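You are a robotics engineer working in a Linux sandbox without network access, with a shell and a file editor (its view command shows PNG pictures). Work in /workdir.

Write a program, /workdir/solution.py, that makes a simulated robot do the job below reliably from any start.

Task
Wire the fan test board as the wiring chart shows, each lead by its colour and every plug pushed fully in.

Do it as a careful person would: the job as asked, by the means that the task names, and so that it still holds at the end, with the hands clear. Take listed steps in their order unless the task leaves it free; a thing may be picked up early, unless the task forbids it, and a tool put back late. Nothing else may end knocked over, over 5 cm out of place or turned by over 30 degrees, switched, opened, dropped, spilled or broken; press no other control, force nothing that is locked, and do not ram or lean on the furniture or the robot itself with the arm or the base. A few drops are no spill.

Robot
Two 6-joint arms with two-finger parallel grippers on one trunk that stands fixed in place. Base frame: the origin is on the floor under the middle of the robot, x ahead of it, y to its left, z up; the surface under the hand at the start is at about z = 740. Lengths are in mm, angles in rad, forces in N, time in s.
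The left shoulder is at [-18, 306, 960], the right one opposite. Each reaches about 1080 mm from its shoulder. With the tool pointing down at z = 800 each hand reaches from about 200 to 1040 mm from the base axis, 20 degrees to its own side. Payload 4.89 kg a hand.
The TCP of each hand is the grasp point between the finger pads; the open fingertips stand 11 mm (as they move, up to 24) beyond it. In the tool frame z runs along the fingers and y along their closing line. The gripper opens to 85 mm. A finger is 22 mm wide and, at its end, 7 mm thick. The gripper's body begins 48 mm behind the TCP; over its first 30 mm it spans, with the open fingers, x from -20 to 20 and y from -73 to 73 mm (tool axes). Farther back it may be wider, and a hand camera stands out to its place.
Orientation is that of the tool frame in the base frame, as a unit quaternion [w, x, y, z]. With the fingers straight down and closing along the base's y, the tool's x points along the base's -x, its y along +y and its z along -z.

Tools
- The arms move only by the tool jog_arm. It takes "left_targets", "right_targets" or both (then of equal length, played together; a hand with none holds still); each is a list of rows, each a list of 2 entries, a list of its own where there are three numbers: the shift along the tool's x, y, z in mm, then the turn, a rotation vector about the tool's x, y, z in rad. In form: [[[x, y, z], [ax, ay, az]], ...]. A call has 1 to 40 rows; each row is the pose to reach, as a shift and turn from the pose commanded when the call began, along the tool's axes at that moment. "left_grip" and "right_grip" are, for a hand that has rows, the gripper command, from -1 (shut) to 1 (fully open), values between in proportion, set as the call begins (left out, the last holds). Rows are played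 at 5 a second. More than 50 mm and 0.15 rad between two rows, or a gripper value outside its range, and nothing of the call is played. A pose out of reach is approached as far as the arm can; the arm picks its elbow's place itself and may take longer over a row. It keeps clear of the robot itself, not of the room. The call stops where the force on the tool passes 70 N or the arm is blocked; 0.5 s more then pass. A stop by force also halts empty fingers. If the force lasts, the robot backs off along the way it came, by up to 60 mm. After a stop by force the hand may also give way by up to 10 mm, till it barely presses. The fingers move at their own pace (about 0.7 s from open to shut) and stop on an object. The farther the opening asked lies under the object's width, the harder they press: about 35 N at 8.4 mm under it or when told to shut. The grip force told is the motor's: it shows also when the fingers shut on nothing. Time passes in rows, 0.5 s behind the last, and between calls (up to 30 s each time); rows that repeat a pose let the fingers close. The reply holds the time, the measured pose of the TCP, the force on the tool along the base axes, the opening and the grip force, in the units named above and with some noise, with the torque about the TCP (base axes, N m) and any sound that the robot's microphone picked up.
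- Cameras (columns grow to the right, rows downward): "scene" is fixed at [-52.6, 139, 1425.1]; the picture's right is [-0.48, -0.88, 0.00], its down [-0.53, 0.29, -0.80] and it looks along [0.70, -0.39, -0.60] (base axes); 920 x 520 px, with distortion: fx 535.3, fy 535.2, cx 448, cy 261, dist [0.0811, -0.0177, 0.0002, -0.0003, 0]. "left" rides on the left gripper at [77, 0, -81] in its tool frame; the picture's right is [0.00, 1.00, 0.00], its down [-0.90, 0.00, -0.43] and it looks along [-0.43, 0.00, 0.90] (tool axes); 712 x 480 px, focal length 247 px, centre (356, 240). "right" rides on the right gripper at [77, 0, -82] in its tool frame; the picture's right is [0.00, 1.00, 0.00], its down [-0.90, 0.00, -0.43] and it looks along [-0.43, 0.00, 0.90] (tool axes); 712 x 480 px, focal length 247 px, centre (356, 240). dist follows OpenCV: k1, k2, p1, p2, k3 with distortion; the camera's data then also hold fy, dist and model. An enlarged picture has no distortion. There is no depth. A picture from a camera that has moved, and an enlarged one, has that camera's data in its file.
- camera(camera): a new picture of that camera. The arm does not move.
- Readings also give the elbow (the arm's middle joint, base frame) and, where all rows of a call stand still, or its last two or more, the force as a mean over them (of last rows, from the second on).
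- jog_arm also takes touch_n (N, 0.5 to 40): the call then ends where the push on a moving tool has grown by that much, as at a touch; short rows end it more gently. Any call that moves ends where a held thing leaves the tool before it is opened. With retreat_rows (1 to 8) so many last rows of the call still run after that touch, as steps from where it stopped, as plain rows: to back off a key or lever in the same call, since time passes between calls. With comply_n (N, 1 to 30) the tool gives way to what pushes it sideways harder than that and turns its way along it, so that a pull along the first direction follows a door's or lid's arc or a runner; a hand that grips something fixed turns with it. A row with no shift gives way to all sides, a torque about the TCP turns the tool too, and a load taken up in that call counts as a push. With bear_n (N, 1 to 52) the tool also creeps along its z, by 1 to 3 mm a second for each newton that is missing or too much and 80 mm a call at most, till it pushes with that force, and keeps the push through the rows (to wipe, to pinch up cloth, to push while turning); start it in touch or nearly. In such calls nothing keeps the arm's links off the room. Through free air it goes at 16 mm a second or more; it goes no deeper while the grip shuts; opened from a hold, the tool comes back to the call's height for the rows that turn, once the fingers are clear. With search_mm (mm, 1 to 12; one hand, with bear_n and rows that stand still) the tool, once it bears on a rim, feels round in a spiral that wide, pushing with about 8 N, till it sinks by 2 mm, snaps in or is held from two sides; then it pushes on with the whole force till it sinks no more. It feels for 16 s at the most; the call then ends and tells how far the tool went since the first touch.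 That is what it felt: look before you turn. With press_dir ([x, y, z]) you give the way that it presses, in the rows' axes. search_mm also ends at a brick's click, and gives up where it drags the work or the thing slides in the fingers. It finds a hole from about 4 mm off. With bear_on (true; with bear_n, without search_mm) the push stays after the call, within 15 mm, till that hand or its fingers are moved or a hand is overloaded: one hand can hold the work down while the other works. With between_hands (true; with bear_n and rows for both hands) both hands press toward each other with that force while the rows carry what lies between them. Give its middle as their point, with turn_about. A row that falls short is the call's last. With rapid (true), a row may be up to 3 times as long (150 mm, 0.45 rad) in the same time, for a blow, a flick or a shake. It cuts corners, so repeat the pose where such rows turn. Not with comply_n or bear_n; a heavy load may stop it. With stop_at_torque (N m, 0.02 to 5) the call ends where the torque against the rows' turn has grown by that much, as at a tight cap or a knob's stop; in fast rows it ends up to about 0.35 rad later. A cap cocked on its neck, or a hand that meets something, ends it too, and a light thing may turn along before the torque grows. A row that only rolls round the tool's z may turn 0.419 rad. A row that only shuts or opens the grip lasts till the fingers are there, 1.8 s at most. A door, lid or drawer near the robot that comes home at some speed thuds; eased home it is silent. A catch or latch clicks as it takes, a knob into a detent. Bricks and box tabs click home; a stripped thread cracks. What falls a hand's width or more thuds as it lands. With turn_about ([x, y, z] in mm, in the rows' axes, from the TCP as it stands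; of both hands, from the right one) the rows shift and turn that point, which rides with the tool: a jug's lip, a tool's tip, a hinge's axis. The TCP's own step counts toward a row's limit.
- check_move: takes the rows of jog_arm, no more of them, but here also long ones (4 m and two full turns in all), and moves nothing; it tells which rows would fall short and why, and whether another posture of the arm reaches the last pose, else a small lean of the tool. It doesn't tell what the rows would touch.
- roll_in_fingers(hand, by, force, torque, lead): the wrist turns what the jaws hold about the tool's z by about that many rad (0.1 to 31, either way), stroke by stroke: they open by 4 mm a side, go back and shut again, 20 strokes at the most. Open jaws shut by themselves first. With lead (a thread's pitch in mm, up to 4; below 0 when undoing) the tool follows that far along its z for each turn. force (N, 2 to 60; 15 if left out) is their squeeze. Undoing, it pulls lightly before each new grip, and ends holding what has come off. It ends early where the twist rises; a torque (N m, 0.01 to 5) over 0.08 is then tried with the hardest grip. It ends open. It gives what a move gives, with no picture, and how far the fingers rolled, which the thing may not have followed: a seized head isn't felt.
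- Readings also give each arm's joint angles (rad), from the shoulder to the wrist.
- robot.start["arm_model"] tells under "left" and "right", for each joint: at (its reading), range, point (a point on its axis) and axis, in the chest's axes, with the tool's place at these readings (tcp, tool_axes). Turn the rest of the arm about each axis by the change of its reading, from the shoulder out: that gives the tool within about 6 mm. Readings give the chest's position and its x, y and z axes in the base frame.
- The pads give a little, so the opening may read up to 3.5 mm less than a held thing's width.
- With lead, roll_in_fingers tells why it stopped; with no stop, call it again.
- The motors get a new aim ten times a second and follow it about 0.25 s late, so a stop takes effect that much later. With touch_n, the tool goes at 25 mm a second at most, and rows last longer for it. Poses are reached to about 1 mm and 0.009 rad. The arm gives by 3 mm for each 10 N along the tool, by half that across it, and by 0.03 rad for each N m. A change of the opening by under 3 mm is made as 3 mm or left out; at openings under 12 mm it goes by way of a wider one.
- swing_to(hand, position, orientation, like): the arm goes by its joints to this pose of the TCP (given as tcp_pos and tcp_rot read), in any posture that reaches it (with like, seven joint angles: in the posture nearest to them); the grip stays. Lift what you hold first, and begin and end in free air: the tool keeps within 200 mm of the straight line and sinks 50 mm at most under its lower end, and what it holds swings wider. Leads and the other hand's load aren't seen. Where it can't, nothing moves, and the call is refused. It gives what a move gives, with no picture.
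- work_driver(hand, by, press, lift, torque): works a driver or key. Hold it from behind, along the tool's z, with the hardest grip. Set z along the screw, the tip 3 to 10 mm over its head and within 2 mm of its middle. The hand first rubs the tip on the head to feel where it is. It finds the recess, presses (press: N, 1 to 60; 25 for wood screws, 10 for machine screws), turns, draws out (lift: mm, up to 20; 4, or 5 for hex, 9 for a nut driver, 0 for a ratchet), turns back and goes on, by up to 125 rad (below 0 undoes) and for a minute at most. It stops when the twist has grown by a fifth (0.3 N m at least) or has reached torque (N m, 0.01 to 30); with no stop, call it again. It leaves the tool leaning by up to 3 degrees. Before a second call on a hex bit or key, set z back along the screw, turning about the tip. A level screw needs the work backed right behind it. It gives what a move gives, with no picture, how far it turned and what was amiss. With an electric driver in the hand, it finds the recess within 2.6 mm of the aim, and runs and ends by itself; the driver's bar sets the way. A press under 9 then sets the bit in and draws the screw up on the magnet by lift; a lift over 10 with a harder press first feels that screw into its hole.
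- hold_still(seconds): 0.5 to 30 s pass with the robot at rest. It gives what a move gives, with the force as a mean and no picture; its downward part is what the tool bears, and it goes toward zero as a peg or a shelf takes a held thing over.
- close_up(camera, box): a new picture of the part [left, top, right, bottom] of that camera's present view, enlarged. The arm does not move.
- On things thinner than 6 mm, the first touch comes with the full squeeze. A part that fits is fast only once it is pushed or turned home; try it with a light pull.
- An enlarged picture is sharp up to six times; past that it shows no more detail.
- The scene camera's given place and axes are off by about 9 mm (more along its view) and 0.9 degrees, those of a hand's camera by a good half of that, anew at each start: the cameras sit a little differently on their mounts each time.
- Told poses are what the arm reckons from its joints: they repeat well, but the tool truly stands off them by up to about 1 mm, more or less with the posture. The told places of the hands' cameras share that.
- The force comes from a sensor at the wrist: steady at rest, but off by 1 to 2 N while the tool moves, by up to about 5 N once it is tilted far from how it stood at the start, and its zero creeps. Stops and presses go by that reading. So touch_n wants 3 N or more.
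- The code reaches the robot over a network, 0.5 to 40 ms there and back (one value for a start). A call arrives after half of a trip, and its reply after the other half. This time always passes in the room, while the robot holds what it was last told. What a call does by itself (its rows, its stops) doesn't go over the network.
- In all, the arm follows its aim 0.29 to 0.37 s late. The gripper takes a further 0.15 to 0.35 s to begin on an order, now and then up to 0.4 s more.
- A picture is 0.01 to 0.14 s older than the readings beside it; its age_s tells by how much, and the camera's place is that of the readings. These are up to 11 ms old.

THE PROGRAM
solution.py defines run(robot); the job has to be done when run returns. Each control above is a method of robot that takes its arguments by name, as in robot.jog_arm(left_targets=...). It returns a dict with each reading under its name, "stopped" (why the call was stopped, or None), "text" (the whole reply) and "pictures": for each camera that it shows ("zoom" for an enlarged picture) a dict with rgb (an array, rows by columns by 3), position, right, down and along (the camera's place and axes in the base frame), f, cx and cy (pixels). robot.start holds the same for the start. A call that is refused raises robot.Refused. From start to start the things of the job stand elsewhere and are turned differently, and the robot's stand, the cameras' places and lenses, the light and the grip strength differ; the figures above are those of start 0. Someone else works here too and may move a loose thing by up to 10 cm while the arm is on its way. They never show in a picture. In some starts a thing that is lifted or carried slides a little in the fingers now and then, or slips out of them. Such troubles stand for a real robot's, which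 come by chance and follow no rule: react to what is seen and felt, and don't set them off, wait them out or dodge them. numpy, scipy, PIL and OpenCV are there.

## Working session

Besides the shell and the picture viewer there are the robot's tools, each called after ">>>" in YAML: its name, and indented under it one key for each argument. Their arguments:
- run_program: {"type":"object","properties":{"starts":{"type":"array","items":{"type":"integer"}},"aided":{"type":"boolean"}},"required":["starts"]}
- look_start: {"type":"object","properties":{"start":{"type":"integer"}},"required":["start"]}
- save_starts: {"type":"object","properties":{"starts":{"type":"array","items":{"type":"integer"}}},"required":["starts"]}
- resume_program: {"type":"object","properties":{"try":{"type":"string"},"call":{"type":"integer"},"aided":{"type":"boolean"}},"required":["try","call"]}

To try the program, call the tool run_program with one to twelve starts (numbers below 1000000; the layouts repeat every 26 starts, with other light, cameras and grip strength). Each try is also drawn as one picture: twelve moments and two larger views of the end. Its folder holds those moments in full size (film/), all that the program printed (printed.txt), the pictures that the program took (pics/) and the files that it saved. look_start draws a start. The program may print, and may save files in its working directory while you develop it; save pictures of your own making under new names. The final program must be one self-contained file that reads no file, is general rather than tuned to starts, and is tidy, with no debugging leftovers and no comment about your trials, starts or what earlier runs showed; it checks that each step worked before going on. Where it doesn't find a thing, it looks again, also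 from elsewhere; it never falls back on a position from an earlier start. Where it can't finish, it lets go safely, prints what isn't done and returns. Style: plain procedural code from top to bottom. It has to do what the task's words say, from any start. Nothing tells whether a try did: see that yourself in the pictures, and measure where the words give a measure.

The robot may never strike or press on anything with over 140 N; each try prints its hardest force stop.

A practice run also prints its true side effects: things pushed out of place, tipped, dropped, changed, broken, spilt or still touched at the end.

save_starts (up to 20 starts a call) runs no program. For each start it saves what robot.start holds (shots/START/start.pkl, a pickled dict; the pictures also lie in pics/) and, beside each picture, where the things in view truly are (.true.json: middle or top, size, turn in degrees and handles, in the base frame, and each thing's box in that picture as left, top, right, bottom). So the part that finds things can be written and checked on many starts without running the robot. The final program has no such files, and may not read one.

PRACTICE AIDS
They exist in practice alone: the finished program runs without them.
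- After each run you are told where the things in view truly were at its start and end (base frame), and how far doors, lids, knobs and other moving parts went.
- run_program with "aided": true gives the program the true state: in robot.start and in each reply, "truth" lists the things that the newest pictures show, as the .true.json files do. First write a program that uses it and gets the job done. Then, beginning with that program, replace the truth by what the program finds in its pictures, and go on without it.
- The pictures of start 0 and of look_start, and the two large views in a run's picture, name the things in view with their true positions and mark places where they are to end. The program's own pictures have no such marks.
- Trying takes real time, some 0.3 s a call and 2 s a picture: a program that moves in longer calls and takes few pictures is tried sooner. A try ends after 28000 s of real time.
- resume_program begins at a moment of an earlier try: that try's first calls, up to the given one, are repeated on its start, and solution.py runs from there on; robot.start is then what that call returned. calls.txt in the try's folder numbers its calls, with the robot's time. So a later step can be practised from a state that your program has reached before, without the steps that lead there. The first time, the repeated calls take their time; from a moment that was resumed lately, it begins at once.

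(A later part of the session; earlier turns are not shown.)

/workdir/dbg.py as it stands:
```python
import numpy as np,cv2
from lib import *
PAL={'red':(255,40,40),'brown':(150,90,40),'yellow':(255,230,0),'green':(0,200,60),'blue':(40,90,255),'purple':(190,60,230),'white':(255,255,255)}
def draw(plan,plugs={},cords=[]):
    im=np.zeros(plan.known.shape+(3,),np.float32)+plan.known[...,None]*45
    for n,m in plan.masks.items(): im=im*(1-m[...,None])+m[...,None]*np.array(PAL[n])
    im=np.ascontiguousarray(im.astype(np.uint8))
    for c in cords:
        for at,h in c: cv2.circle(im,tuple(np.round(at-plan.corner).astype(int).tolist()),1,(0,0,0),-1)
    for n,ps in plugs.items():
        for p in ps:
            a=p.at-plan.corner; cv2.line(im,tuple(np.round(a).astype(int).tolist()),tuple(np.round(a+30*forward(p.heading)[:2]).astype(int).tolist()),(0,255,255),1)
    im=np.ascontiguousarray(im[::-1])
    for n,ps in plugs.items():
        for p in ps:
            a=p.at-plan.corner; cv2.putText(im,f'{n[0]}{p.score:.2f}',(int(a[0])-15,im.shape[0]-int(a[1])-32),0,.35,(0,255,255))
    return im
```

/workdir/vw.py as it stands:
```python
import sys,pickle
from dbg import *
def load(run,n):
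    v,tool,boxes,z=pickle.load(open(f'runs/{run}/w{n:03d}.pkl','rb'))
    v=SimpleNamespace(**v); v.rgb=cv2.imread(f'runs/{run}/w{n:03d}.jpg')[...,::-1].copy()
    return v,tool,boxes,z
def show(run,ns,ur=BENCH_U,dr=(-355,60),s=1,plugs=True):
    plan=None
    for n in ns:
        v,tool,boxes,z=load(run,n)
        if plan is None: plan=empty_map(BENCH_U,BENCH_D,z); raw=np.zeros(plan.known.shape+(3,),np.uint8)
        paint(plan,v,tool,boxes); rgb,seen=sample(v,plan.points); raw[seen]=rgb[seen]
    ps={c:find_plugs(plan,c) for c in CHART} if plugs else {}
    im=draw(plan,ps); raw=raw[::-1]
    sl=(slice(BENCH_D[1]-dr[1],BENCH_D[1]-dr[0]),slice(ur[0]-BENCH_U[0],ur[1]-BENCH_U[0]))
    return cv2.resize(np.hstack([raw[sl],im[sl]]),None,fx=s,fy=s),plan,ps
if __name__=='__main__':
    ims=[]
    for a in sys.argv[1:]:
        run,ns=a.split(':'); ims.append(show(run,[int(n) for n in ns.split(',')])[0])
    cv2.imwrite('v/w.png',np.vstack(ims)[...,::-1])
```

>>> run_program:
  starts: [16,9,15,12,17,18,19,20,21,22]

```text
start 16: the program ran to its end; ended at 1023 s after 484 calls; force stops 0; side effects: none; picture: runs/018_start16/film.png
truly, at the start (base frame, mm): brown test lead middle [881.0, -58.0, 743.0]; brown test plug middle [848.0, -172.0, 746.0], turned 150.0 degrees; brown test plug middle [807.0, -155.0, 746.0], turned 154.0 degrees; blue test lead middle [568.0, -64.0, 744.0]; blue test plug middle [557.0, -185.0, 746.0], turned 164.0 degrees; blue test plug middle [511.0, -171.0, 746.0], turned 165.0 degrees; white test lead middle [1053.0, -77.0, 743.0]; white test plug middle [1098.0, -189.0, 746.0], turned -170.0 degrees; white test plug middle [1051.0, -198.0, 746.0], turned -170.0 degrees; yellow test lead middle [657.0,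 -129.0, 743.0]; yellow test plug middle [739.0, -215.0, 746.0], turned -150.0 degrees; yellow test plug middle [701.0, -245.0, 746.0], turned -148.0 degrees; red test lead middle [927.0, -145.0, 744.0]; red test plug middle [987.0, -250.0, 746.0], turned -161.0 degrees; red test plug middle [941.0, -264.0, 746.0], turned -161.0 degrees; green test lead middle [602.0, -92.0, 744.0]
truly, at the end (base frame, mm): brown test lead middle [816.0, -221.0, 781.0]; brown test plug middle [882.0, -313.0, 792.0], turned -180.0 degrees; brown test plug middle [826.0, -314.0, 792.0], turned -180.0 degrees; blue test lead middle [757.0, -199.0, 765.0]; blue test plug middle [792.0, -313.0, 792.0], turned -180.0 degrees; blue test plug middle [736.0, -314.0, 792.0], turned -180.0 degrees; white test lead middle [810.0, -255.0, 791.0]; white test plug middle [984.0, -313.0, 792.0], turned -179.0 degrees; white test plug middle [634.0, -313.0, 792.0], turned 178.0 degrees; yellow test lead middle [802.0, -231.0, 775.0]; yellow test plug middle [950.0, -314.0, 792.0], turned -179.0 degrees; yellow test plug middle [668.0, -313.0, 792.0], turned 180.0 degrees; red test lead middle [811.0, -209.0, 773.0]; red test plug middle [916.0, -313.0, 792.0], turned -180.0 degrees; red test plug middle [702.0, -313.0, 792.0], turned 179.0 degrees; green test lead middle [539.0, -201.0, 774.0]
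All 14 plugs are seated.

start 9: the program ran to its end; ended at 719 s after 382 calls; force stops 0; side effects: none; picture: runs/018_start9/film.png
truly, at the start (base frame, mm): brown test lead middle [776.0, -162.0, 743.0]; brown test plug middle [737.0, -277.0, 746.0], turned 150.0 degrees; brown test plug middle [696.0, -252.0, 746.0], turned 149.0 degrees; blue test lead middle [480.0, -209.0, 743.0]; blue test plug middle [449.0, -326.0, 746.0], turned 153.0 degrees; blue test plug middle [406.0, -305.0, 746.0], turned 153.0 degrees; white test lead middle [883.0, -215.0, 743.0]; white test plug middle [955.0, -312.0, 746.0], turned -155.0 degrees; white test plug middle [912.0, -333.0, 746.0], turned -155.0 degrees; yellow test lead middle [629.0, -119.0, 744.0]; yellow test plug middle [641.0, -241.0, 746.0], turned 172.0 degrees; yellow test plug middle [572.0, -229.0, 746.0], turned 165.0 degrees; red test lead middle [770.0, -125.0, 745.0]; red test plug middle [830.0, -231.0, 746.0], turned -163.0 degrees; red test plug middle [783.0, -246.0, 746.0], turned -163.0 degrees; green test lead middle [576.0, -210.0, 743.0]
truly, at the end (base frame, mm): brown test lead middle [758.0, -249.0, 765.0]; brown test plug middle [782.0, -363.0, 792.0], turned 180.0 degrees; brown test plug middle [726.0, -363.0, 792.0], turned 180.0 degrees; blue test lead middle [656.0, -248.0, 768.0]; blue test plug middle [692.0, -362.0, 792.0], turned 180.0 degrees; blue test plug middle [636.0, -363.0, 792.0], turned -180.0 degrees; white test lead middle [709.0, -306.0, 790.0]; white test plug middle [884.0, -363.0, 792.0], turned -179.0 degrees; white test plug middle [534.0, -363.0, 792.0], turned 179.0 degrees; yellow test lead middle [709.0, -273.0,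 775.0]; yellow test plug middle [850.0, -363.0, 792.0], turned -180.0 degrees; yellow test plug middle [568.0, -363.0, 792.0], turned 180.0 degrees; red test lead middle [708.0, -260.0, 768.0]; red test plug middle [816.0, -363.0, 792.0], turned -179.0 degrees; red test plug middle [602.0, -363.0, 792.0], turned 179.0 degrees; green test lead middle [447.0, -252.0, 765.0]
All 14 plugs are seated.

start 15: the program ran to its end; ended at 691 s after 355 calls; force stops 0; side effects: none; picture: runs/018_start15/film.png
truly, at the start (base frame, mm): brown test lead middle [740.0, -10.0, 745.0]; brown test plug middle [811.0, -110.0, 746.0], turned -156.0 degrees; brown test plug middle [767.0, -126.0, 746.0], turned -156.0 degrees; blue test lead middle [478.0, -22.0, 743.0]; blue test plug middle [481.0, -143.0, 746.0], turned 170.0 degrees; blue test plug middle [433.0, -134.0, 746.0], turned 170.0 degrees; white test lead middle [1001.0, -73.0, 743.0]; white test plug middle [1006.0, -194.0, 746.0], turned 171.0 degrees; white test plug middle [959.0, -186.0, 746.0], turned 171.0 degrees; yellow test lead middle [742.0, -59.0, 743.0]; yellow test plug middle [693.0, -171.0, 746.0], turned 144.0 degrees; yellow test plug middle [655.0, -141.0, 746.0], turned 150.0 degrees; red test lead middle [852.0, -25.0, 743.0]; red test plug middle [931.0, -117.0, 746.0], turned -148.0 degrees; red test plug middle [889.0, -140.0, 746.0], turned -151.0 degrees; green test lead middle [588.0, -44.0, 743.0]
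truly, at the end (base frame, mm): brown test lead middle [802.0, -149.0, 766.0]; brown test plug middle [832.0, -263.0, 792.0], turned -180.0 degrees; brown test plug middle [776.0, -263.0, 792.0], turned -180.0 degrees; blue test lead middle [716.0, -148.0, 767.0]; blue test plug middle [742.0, -263.0, 792.0], turned 180.0 degrees; blue test plug middle [686.0, -263.0, 792.0], turned 180.0 degrees; white test lead middle [759.0, -204.0, 787.0]; white test plug middle [934.0, -263.0, 792.0], turned -179.0 degrees; white test plug middle [584.0, -263.0, 792.0], turned 179.0 degrees; yellow test lead middle [759.0, -177.0, 766.0]; yellow test plug middle [900.0, -263.0, 792.0], turned -179.0 degrees; yellow test plug middle [618.0, -263.0, 792.0], turned 179.0 degrees; red test lead middle [759.0, -157.0, 777.0]; red test plug middle [866.0, -263.0, 792.0], turned -180.0 degrees; red test plug middle [652.0, -262.0, 792.0], turned 180.0 degrees; green test lead middle [487.0, -149.0, 771.0]
All 14 plugs are seated.

start 12: the program ran to its end; ended at 661 s after 332 calls; force stops 0; side effects: none; picture: runs/018_start12/film.png
truly, at the start (base frame, mm): brown test lead middle [776.0, -211.0, 743.0]; brown test plug middle [733.0, -336.0, 746.0], turned 157.0 degrees; brown test plug middle [701.0, -289.0, 746.0], turned 157.0 degrees; blue test lead middle [378.0, -198.0, 743.0]; blue test plug middle [429.0, -308.0, 746.0], turned -167.0 degrees; blue test plug middle [382.0, -319.0, 746.0], turned -167.0 degrees; white test lead middle [991.0, -321.0, 743.0]; white test plug middle [987.0, -442.0, 746.0], turned 166.0 degrees; white test plug middle [940.0, -431.0, 746.0], turned 166.0 degrees; yellow test lead middle [606.0, -205.0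, 743.0]; yellow test plug middle [649.0, -325.0, 746.0], turned -170.0 degrees; yellow test plug middle [607.0, -316.0, 746.0], turned -164.0 degrees; red test lead middle [849.0, -220.0, 756.0]; red test plug middle [877.0, -337.0, 746.0], turned -43.0 degrees; red test plug middle [827.0, -333.0, 746.0], turned -93.0 degrees; green test lead middle [530.0, -240.0, 758.0]
truly, at the end (base frame, mm): brown test lead middle [748.0, -299.0, 765.0]; brown test plug middle [782.0, -413.0, 792.0], turned -180.0 degrees; brown test plug middle [726.0, -413.0, 792.0], turned -180.0 degrees; blue test lead middle [666.0, -297.0, 769.0]; blue test plug middle [692.0, -412.0, 792.0], turned -180.0 degrees; blue test plug middle [636.0, -413.0, 792.0], turned 180.0 degrees; white test lead middle [709.0, -355.0, 791.0]; white test plug middle [883.0, -413.0, 792.0], turned -178.0 degrees; white test plug middle [534.0, -413.0, 792.0], turned 179.0 degrees; yellow test lead middle [709.0, -323.0, 775.0]; yellow test plug middle [850.0, -413.0, 792.0], turned -179.0 degrees; yellow test plug middle [568.0, -413.0, 792.0], turned 179.0 degrees; red test lead middle [709.0, -308.0, 776.0]; red test plug middle [816.0, -413.0, 792.0], turned -180.0 degrees; red test plug middle [602.0, -413.0, 792.0], turned 160.0 degrees; green test lead middle [437.0, -300.0, 771.0]
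All 14 plugs are seated.

start 17: the program ran to its end; ended at 804 s after 405 calls; force stops 0; side effects: none; picture: runs/018_start17/film.png
truly, at the start (base frame, mm): brown test lead middle [756.0, -94.0, 743.0]; brown test plug middle [731.0, -213.0, 746.0], turned 157.0 degrees; brown test plug middle [687.0, -194.0, 746.0], turned 157.0 degrees; blue test lead middle [410.0, -191.0, 743.0]; blue test plug middle [466.0, -298.0, 746.0], turned -163.0 degrees; blue test plug middle [420.0, -311.0, 746.0], turned -163.0 degrees; white test lead middle [968.0, -192.0, 743.0]; white test plug middle [1017.0, -307.0, 746.0], turned -164.0 degrees; white test plug middle [965.0, -309.0, 746.0], turned -175.0 degrees; yellow test lead middle [657.0, -158.0, 743.0]; yellow test plug middle [651.0, -279.0, 746.0], turned 163.0 degrees; yellow test plug middle [605.0, -266.0, 746.0], turned 163.0 degrees; red test lead middle [888.0, -221.0, 743.0]; red test plug middle [894.0, -324.0, 746.0], turned 161.0 degrees; red test plug middle [849.0, -349.0, 746.0], turned 168.0 degrees; green test lead middle [523.0, -174.0, 743.0]
truly, at the end (base frame, mm): brown test lead middle [753.0, -248.0, 771.0]; brown test plug middle [782.0, -364.0, 792.0], turned -180.0 degrees; brown test plug middle [726.0, -364.0, 792.0], turned 180.0 degrees; blue test lead middle [655.0, -249.0, 764.0]; blue test plug middle [692.0, -362.0, 792.0], turned 180.0 degrees; blue test plug middle [636.0, -364.0, 792.0], turned -180.0 degrees; white test lead middle [711.0, -301.0, 786.0]; white test plug middle [884.0, -364.0, 792.0], turned -180.0 degrees; white test plug middle [534.0, -363.0, 792.0], turned 178.0 degrees; yellow test lead middle [713.0, -296.0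, 784.0]; yellow test plug middle [850.0, -364.0, 792.0], turned 180.0 degrees; yellow test plug middle [568.0, -364.0, 792.0], turned 180.0 degrees; red test lead middle [711.0, -259.0, 769.0]; red test plug middle [816.0, -362.0, 792.0], turned -180.0 degrees; red test plug middle [602.0, -363.0, 792.0], turned 180.0 degrees; green test lead middle [442.0, -251.0, 767.0]
All 14 plugs are seated.

start 18: the program ran to its end; ended at 807 s after 435 calls; force stops 0; side effects: none; picture: runs/018_start18/film.png
truly, at the start (base frame, mm): brown test lead middle [763.0, -129.0, 743.0]; brown test plug middle [808.0, -242.0, 746.0], turned -170.0 degrees; brown test plug middle [760.0, -250.0, 746.0], turned -170.0 degrees; blue test lead middle [504.0, -215.0, 744.0]; blue test plug middle [512.0, -331.0, 746.0], turned 179.0 degrees; blue test plug middle [464.0, -330.0, 746.0], turned 179.0 degrees; white test lead middle [985.0, -120.0, 743.0]; white test plug middle [990.0, -241.0, 746.0], turned 171.0 degrees; white test plug middle [942.0, -233.0, 746.0], turned 170.0 degrees; yellow test lead middle [675.0, -119.0, 743.0]; yellow test plug middle [685.0, -240.0, 746.0], turned 173.0 degrees; yellow test plug middle [637.0, -234.0, 746.0], turned 173.0 degrees; red test lead middle [919.0, -205.0, 743.0]; red test plug middle [966.0, -317.0, 746.0], turned -170.0 degrees; red test plug middle [919.0, -326.0, 746.0], turned -169.0 degrees; green test lead middle [583.0, -126.0, 743.0]
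truly, at the end (base frame, mm): brown test lead middle [776.0, -255.0, 766.0]; brown test plug middle [832.0, -364.0, 792.0], turned -180.0 degrees; brown test plug middle [776.0, -363.0, 792.0], turned -180.0 degrees; blue test lead middle [709.0, -250.0, 768.0]; blue test plug middle [742.0, -364.0, 792.0], turned -180.0 degrees; blue test plug middle [686.0, -364.0, 792.0], turned -180.0 degrees; white test lead middle [759.0, -311.0, 793.0]; white test plug middle [584.0, -363.0, 792.0], turned 178.0 degrees; white test plug middle [934.0, -364.0, 792.0], turned 5.0 degrees; yellow test lead middle [758.0, -274.0, 775.0]; yellow test plug middle [900.0, -364.0, 792.0], turned -179.0 degrees; yellow test plug middle [618.0, -363.0, 792.0], turned 179.0 degrees; red test lead middle [761.0, -259.0, 769.0]; red test plug middle [866.0, -364.0, 792.0], turned -180.0 degrees; red test plug middle [652.0, -362.0, 792.0], turned 179.0 degrees; green test lead middle [489.0, -250.0, 771.0]
All 14 plugs are seated.

start 19: the program ran to its end; ended at 915 s after 441 calls; force stops 0; side effects: none; picture: runs/018_start19/film.png
truly, at the start (base frame, mm): brown test lead middle [800.0, -97.0, 743.0]; brown test plug middle [830.0, -214.0, 746.0], turned -177.0 degrees; brown test plug middle [782.0, -216.0, 746.0], turned -177.0 degrees; blue test lead middle [445.0, -78.0, 743.0]; blue test plug middle [492.0, -189.0, 746.0], turned -168.0 degrees; blue test plug middle [445.0, -199.0, 746.0], turned -168.0 degrees; white test lead middle [998.0, -177.0, 743.0]; white test plug middle [1071.0, -274.0, 746.0], turned -154.0 degrees; white test plug middle [1027.0, -294.0, 746.0], turned -157.0 degrees; yellow test lead middle [700.0, -158.0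, 743.0]; yellow test plug middle [747.0, -269.0, 746.0], turned -169.0 degrees; yellow test plug middle [700.0, -278.0, 746.0], turned -169.0 degrees; red test lead middle [911.0, -107.0, 756.0]; red test plug middle [896.0, -222.0, 746.0], turned 47.0 degrees; red test plug middle [871.0, -220.0, 746.0], turned 7.0 degrees; green test lead middle [608.0, -119.0, 743.0]
truly, at the end (base frame, mm): brown test lead middle [801.0, -199.0, 767.0]; brown test plug middle [832.0, -313.0, 792.0], turned -180.0 degrees; brown test plug middle [776.0, -313.0, 792.0], turned -180.0 degrees; blue test lead middle [714.0, -198.0, 767.0]; blue test plug middle [742.0, -313.0, 792.0], turned -180.0 degrees; blue test plug middle [686.0, -312.0, 792.0], turned -180.0 degrees; white test lead middle [759.0, -255.0, 789.0]; white test plug middle [934.0, -313.0, 792.0], turned -179.0 degrees; white test plug middle [585.0, -313.0, 792.0], turned 178.0 degrees; yellow test lead middle [759.0, -227.0, 766.0]; yellow test plug middle [900.0, -313.0, 792.0], turned -179.0 degrees; yellow test plug middle [618.0, -313.0, 792.0], turned 180.0 degrees; red test lead middle [759.0, -210.0, 778.0]; red test plug middle [652.0, -313.0, 792.0], turned 0.0 degrees; red test plug middle [866.0, -313.0, 792.0], turned 1.0 degrees; green test lead middle [489.0, -200.0, 767.0]
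All 14 plugs are seated.

start 20: the program ran to its end; ended at 679 s after 351 calls; force stops 0; side effects: none; picture: runs/018_start20/film.png
truly, at the start (base frame, mm): brown test lead middle [682.0, 610.0, 743.0]; brown test plug middle [759.0, 521.0, 746.0], turned -149.0 degrees; brown test plug middle [721.0, 494.0, 746.0], turned -152.0 degrees; blue test lead middle [481.0, 398.0, 745.0]; blue test plug middle [530.0, 286.0, 746.0], turned -161.0 degrees; blue test plug middle [494.0, 282.0, 746.0], turned -162.0 degrees; white test lead middle [816.0, 830.0, 743.0]; white test plug middle [855.0, 716.0, 746.0], turned -173.0 degrees; white test plug middle [807.0, 710.0, 746.0], turned -173.0 degrees; yellow test lead middle [567.0, 492.0, 743.0]; yellow test plug middle [681.0, 452.0, 746.0], turned -121.0 degrees; yellow test plug middle [656.0, 411.0, 746.0], turned -121.0 degrees; red test lead middle [761.0, 642.0, 744.0]; red test plug middle [874.0, 601.0, 746.0], turned -120.0 degrees; red test plug middle [851.0, 559.0, 746.0], turned -122.0 degrees; green test lead middle [518.0, 366.0, 743.0]
truly, at the end (base frame, mm): brown test lead middle [743.0, 534.0, 767.0]; brown test plug middle [845.0, 473.0, 792.0], turned -135.0 degrees; brown test plug middle [806.0, 433.0, 792.0], turned -135.0 degrees; blue test lead middle [671.0, 460.0, 766.0]; blue test plug middle [781.0, 409.0, 792.0], turned -135.0 degrees; blue test plug middle [741.0, 371.0, 792.0], turned -134.0 degrees; white test lead middle [753.0, 462.0, 790.0]; white test plug middle [917.0, 545.0, 792.0], turned -134.0 degrees; white test plug middle [670.0, 298.0, 792.0], turned -136.0 degrees; yellow test lead middle [732.0, 481.0, 767.0]; yellow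 test plug middle [893.0, 521.0, 792.0], turned -134.0 degrees; yellow test plug middle [694.0, 322.0, 792.0], turned -136.0 degrees; red test lead middle [720.0, 495.0, 770.0]; red test plug middle [869.0, 497.0, 792.0], turned -135.0 degrees; red test plug middle [718.0, 346.0, 792.0], turned -135.0 degrees; green test lead middle [517.0, 305.0, 771.0]
All 14 plugs are seated.

start 21: the program ran to its end; ended at 733 s after 361 calls; force stops 0; side effects: none; picture: runs/018_start21/film.png
truly, at the start (base frame, mm): brown test lead middle [860.0, -121.0, 744.0]; brown test plug middle [843.0, -240.0, 746.0], turned 159.0 degrees; brown test plug middle [798.0, -223.0, 746.0], turned 159.0 degrees; blue test lead middle [577.0, -154.0, 743.0]; blue test plug middle [564.0, -275.0, 746.0], turned 162.0 degrees; blue test plug middle [518.0, -259.0, 746.0], turned 166.0 degrees; white test lead middle [993.0, -18.0, 743.0]; white test plug middle [1035.0, -132.0, 746.0], turned -171.0 degrees; white test plug middle [988.0, -139.0, 746.0], turned -171.0 degrees; yellow test lead middle [731.0, -67.0, 743.0]; yellow test plug middle [757.0, -185.0, 746.0], turned -179.0 degrees; yellow test plug middle [709.0, -186.0, 746.0], turned -179.0 degrees; red test lead middle [882.0, -6.0, 742.0]; red test plug middle [883.0, -127.0, 746.0], turned 169.0 degrees; red test plug middle [836.0, -118.0, 746.0], turned 169.0 degrees; green test lead middle [575.0, -102.0, 745.0]
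truly, at the end (base frame, mm): brown test lead middle [843.0, -201.0, 765.0]; brown test plug middle [882.0, -313.0, 792.0], turned -180.0 degrees; brown test plug middle [826.0, -313.0, 792.0], turned -180.0 degrees; blue test lead middle [764.0, -198.0, 769.0]; blue test plug middle [792.0, -313.0, 792.0], turned -180.0 degrees; blue test plug middle [736.0, -313.0, 792.0], turned -180.0 degrees; white test lead middle [810.0, -256.0, 790.0]; white test plug middle [984.0, -313.0, 792.0], turned -180.0 degrees; white test plug middle [635.0, -313.0, 792.0], turned 179.0 degrees; yellow test lead middle [809.0, -224.0, 774.0]; yellow test plug middle [950.0, -312.0, 792.0], turned -179.0 degrees; yellow test plug middle [668.0, -313.0, 792.0], turned 179.0 degrees; red test lead middle [815.0, -210.0, 769.0]; red test plug middle [916.0, -313.0, 792.0], turned -180.0 degrees; red test plug middle [702.0, -313.0, 792.0], turned 180.0 degrees; green test lead middle [540.0, -200.0, 771.0]
All 14 plugs are seated.

start 22: the program ran to its end; ended at 1008 s after 613 calls; force stops 0; side effects: none; picture: runs/018_start22/film.png
truly, at the start (base frame, mm): brown test lead middle [850.0, -100.0, 744.0]; brown test plug middle [804.0, -213.0, 746.0], turned 146.0 degrees; brown test plug middle [765.0, -186.0, 746.0], turned 148.0 degrees; blue test lead middle [470.0, -124.0, 743.0]; blue test plug middle [493.0, -242.0, 746.0], turned 180.0 degrees; blue test plug middle [445.0, -242.0, 746.0], turned 180.0 degrees; white test lead middle [992.0, -46.0, 743.0]; white test plug middle [1011.0, -165.0, 746.0], turned 178.0 degrees; white test plug middle [963.0, -163.0, 746.0], turned 178.0 degrees; yellow test lead middle [730.0, -167.0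, 743.0]; yellow test plug middle [781.0, -279.0, 746.0], turned 169.0 degrees; yellow test plug middle [734.0, -270.0, 746.0], turned 169.0 degrees; red test lead middle [893.0, -77.0, 743.0]; red test plug middle [905.0, -198.0, 746.0], turned 173.0 degrees; red test plug middle [856.0, -193.0, 746.0], turned 175.0 degrees; green test lead middle [580.0, -83.0, 743.0]
truly, at the end (base frame, mm): brown test lead middle [778.0, -216.0, 773.0]; brown test plug middle [832.0, -313.0, 792.0], turned -180.0 degrees; brown test plug middle [776.0, -312.0, 792.0], turned -180.0 degrees; blue test lead middle [714.0, -197.0, 772.0]; blue test plug middle [742.0, -313.0, 792.0], turned -180.0 degrees; blue test plug middle [686.0, -313.0, 792.0], turned -180.0 degrees; white test lead middle [731.0, -124.0, 743.0]; white test plug middle [887.0, -186.0, 746.0], turned -110.0 degrees; white test plug middle [592.0, -216.0, 746.0], turned 126.0 degrees; yellow test lead middle [771.0, -247.0, 791.0]; yellow test plug middle [900.0, -313.0, 792.0], turned 1.0 degrees; yellow test plug middle [619.0, -313.0, 792.0], turned 179.0 degrees; red test lead middle [754.0, -210.0, 767.0]; red test plug middle [866.0, -313.0, 792.0], turned -179.0 degrees; red test plug middle [652.0, -312.0, 792.0], turned -180.0 degrees; green test lead middle [487.0, -199.0, 770.0]
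Not done: no plug white in SWITCH 1, white in MOTOR LOW.
```

```bash
cd /workdir && python lg.py 018_start22 | sed -E 's/\| ok h ([0-9]+).*/| ok h\1/' | cut -c1-210
```

```text
 24.4 ARM right True [932.5, -325.2, 741.0] [-1.0, 4.5, -6.6]
 26.7 SEAT brown n2 c13 w2 | (129 -114 h-33 s0.97) SWITCH IN slide 0 wd 6 cost 0.02
 62.7 mv STOP bear_n: 12 at [100.8, -28.3, 74.5] to F [-0.1, -1.9, -1.0] op 11.9 the right: [1.7, -7.9, 1.6] | SANK | ok h1
 83.1 SEAT brown n1 c45 w5 | (175 -142 h4 s0.91) SUPPLY L op 18 slide 0 wd 17 cost 1.00 | ok h2
 120.3 SEAT red n2 c65 w8 | (65 -103 h14 s0.98) MOTOR HIGH cost 0.00 | ok h3
 164.5 SEAT red n1 c85 w11 | (25 -112 h63 s0.95) SWITCH 3 roll 0.15 slide 0 wd 9 cost 0.15 | ok h4
 203.8 SEAT yellow n2 c106 w14 | (201 -57 h-10 s0.96) MOTOR MED slide 0 wd 18 cost 0.00 | ok h5
 242.6 SEAT yellow n1 c126 w17 | (153 -46 h-9 s0.81) SWITCH 2 slide 0 wd 26 cost 2.45
 265.6 mv STOP touch_n: 9.0 at [70.0, -73.2, 104.2] to [34.0, -47.4, 72.2] F [5.6, 1.1, -2.1] op 11.9 TOUCH
 265.6 ASIDE | lay l0 aside to [220.0, -90.0] h39 cost 0.56
 280.1 MOVED SWITCH 2 | landed []
 289.0 SEAT yellow n1 c143 w20
 302.1 SEAT yellow n1 c154 w24
 315.3 LAY yellow [(194 -62 h-9 s0.89)] c164 w28 | lay l25 lift to [220.0, -230.0] h103 cost 12.63
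 337.6 mv STOP touch_n: 9.0 at [185.4, -121.1, 115.1] to [267.7, -219.3, 33.2] F [-3.3, 5.0, -3.6] op 2.7 TOUCH | landed [(230 -54 h-32 s0.82)]
 349.3 SEAT yellow n1 c182 w32 | (231 -54 h-33 s0.86) SWITCH 2 cost 0.01 | ok h6
 391.8 SEAT blue n2 c204 w35 | (442 -85 h0 s0.98) SUPPLY N slide 0 wd 18 cost 0.00 | ok h7
 434.4 SEAT blue n1 c225 w38 | (471 -86 h-51 s0.96) MOTOR COM cost 0.00 | ok h8
 476.4 SEAT purple n2 c246 w41 | (544 -122 h34 s0.97) MOTOR AUX slide 0 wd 18 cost 0.00 | ok h9
 516.1 SEAT purple n1 c266 w44 | (579 -83 h-41 s0.95) CAPACITOR A slide 0 wd 10 cost 0.00 | ok h10
 555.3 SEAT green n2 c286 w47 | (386 -128 h-4 s0.96) CAPACITOR B slide 0 wd 18 cost 0.00 | ok h11
 594.1 SEAT green n1 c306 w50 | (340 -116 h45 s0.96) MOTOR MAIN slide 0 wd 17 cost 0.00 | ok h12
 629.6 SEAT white n2 c326 w53
 643.7 SEAT white n2 c333 w56
 682.3 LAY white [(-28 -164 h-4 s0.83), (-76 -162 h0 s0.82)] c340 w59
 685.6 unconfirmed 0 False | landed [(-28 -164 h0 s0.96), (-76 -162 h0 s0.96)]
 690.1 SEAT white n2 c365 w68
 743.5 ROW w 81 [None, None]
 743.5 SEAT white n0 c372 w71
 743.5 LAY white [] c372 w71 | landed []
 783.9 ROW w 93 [None, None]
 783.9 SEAT white n0 c406 w83
 783.9 LAY white [] c406 w83
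 790.2 ROW w 96 [None, -0.7, -0.3, 0.0, 0.2, -1.0, -0.5, 0.8, -0.4, None, -0.4, -0.4, -0.2, -0.7] | landed []
 830.6 ROW w 108 [None, None]
 830.6 SEAT white n0 c449 w98
 830.6 LAY white [] c449 w98 | landed [(-76 -162 h0 s0.97), (-29 -164 h0 s0.96)]
 833.0 SEAT white n2 c483 w110
 870.8 SEAT white n2 c490 w113 | (-28 -164 h-2 s0.94) MOTOR LOW tilt 0.22 lean 0.25 cost 1.28
 889.4 ASIDE | lay l0 aside to [340.0, -110.0] h-62 cost 2.25
 912.2 MOVED MOTOR LOW | landed [(341 -109 h-63 s0.97)]
 932.7 ROW w 127 [None, None]
 932.7 SEAT white n0 c526 w122
 932.7 LAY white [] c526 w122 | lay l52 drag to [40.0, -146.0] h82 cost 3.36 | landed [(51 -140 h69 s0.96)]
 974.8 ROW w 135 [None, None]
 974.8 SEAT white n1 c558 w130
 994.7 ROW w 143 [None, None]
 994.7 SEAT white n1 c581 w138
1004.3 ROW w 147 [None, -0.8, -0.2, 0.0, -0.1, -0.9, -0.7, 0.8, 0.1, None, -0.2, -0.7, -0.5, -0.8]
1008.1 END cpu 172
```

```bash
cd /workdir && awk '$1>625 && $1<745' runs/018_start22/log.txt | cut -c1-150 | head -40; python vw.py 018_start22:52,53 018_start22:54 018_start22:70,71
```

```text
 627.2  SEATED MOTOR MAIN
 629.6 survey c326 w53
 629.6 SEAT white ['(-28 -164 h0 s0.70)', '(-76 -162 h0 s0.69)']
 639.3  closer [-28.0, -189.0] w 54
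 643.7 survey c333 w56
 643.7 SEAT white ['(-76 -162 h0 s0.96)', '(-28 -164 h-2 s0.95)']
 653.3  closer [-29.0, -189.0] w 57
 657.8 survey c340 w59
 661.4  closer [0.0, -90.0] w 60
 664.5  closer [350.0, -90.0] w 61
 668.1  closer [-100.0, -20.0] w 62
 673.6  closer [610.0, -20.0] w 63
 677.8  closer [250.0, -130.0] w 64
 682.3  closer [0.0, -250.0] w 65
 682.3 LAY white ['(-28 -164 h-4 s0.83)', '(-76 -162 h0 s0.82)']
 685.6  closer [-52.0, -182.0] w 66
 685.6   unconfirmed 0 False 
 690.1    landed ['(-28 -164 h0 s0.96)', '(-76 -162 h0 s0.96)']
 690.1 survey c365 w68
 690.1 SEAT white ['(-28 -164 h0 s0.96)', '(-76 -162 h0 s0.96)']
 699.7  closer [-28.0, -189.0] w 69
 704.2 survey c372 w71
 707.8  closer [0.0, -90.0] w 72
 710.9  closer [350.0, -90.0] w 73
 714.5  closer [-100.0, -20.0] w 74
 720.3  closer [610.0, -20.0] w 75
 724.8  closer [250.0, -130.0] w 76
 729.8  closer [0.0, -250.0] w 77
 734.4  closer [250.0, -260.0] w 78
 737.3  closer [520.0, -250.0] w 79
 743.5 ROW w 81 [None, None]
 743.5 SEAT white []
 743.5 LAY white []
```

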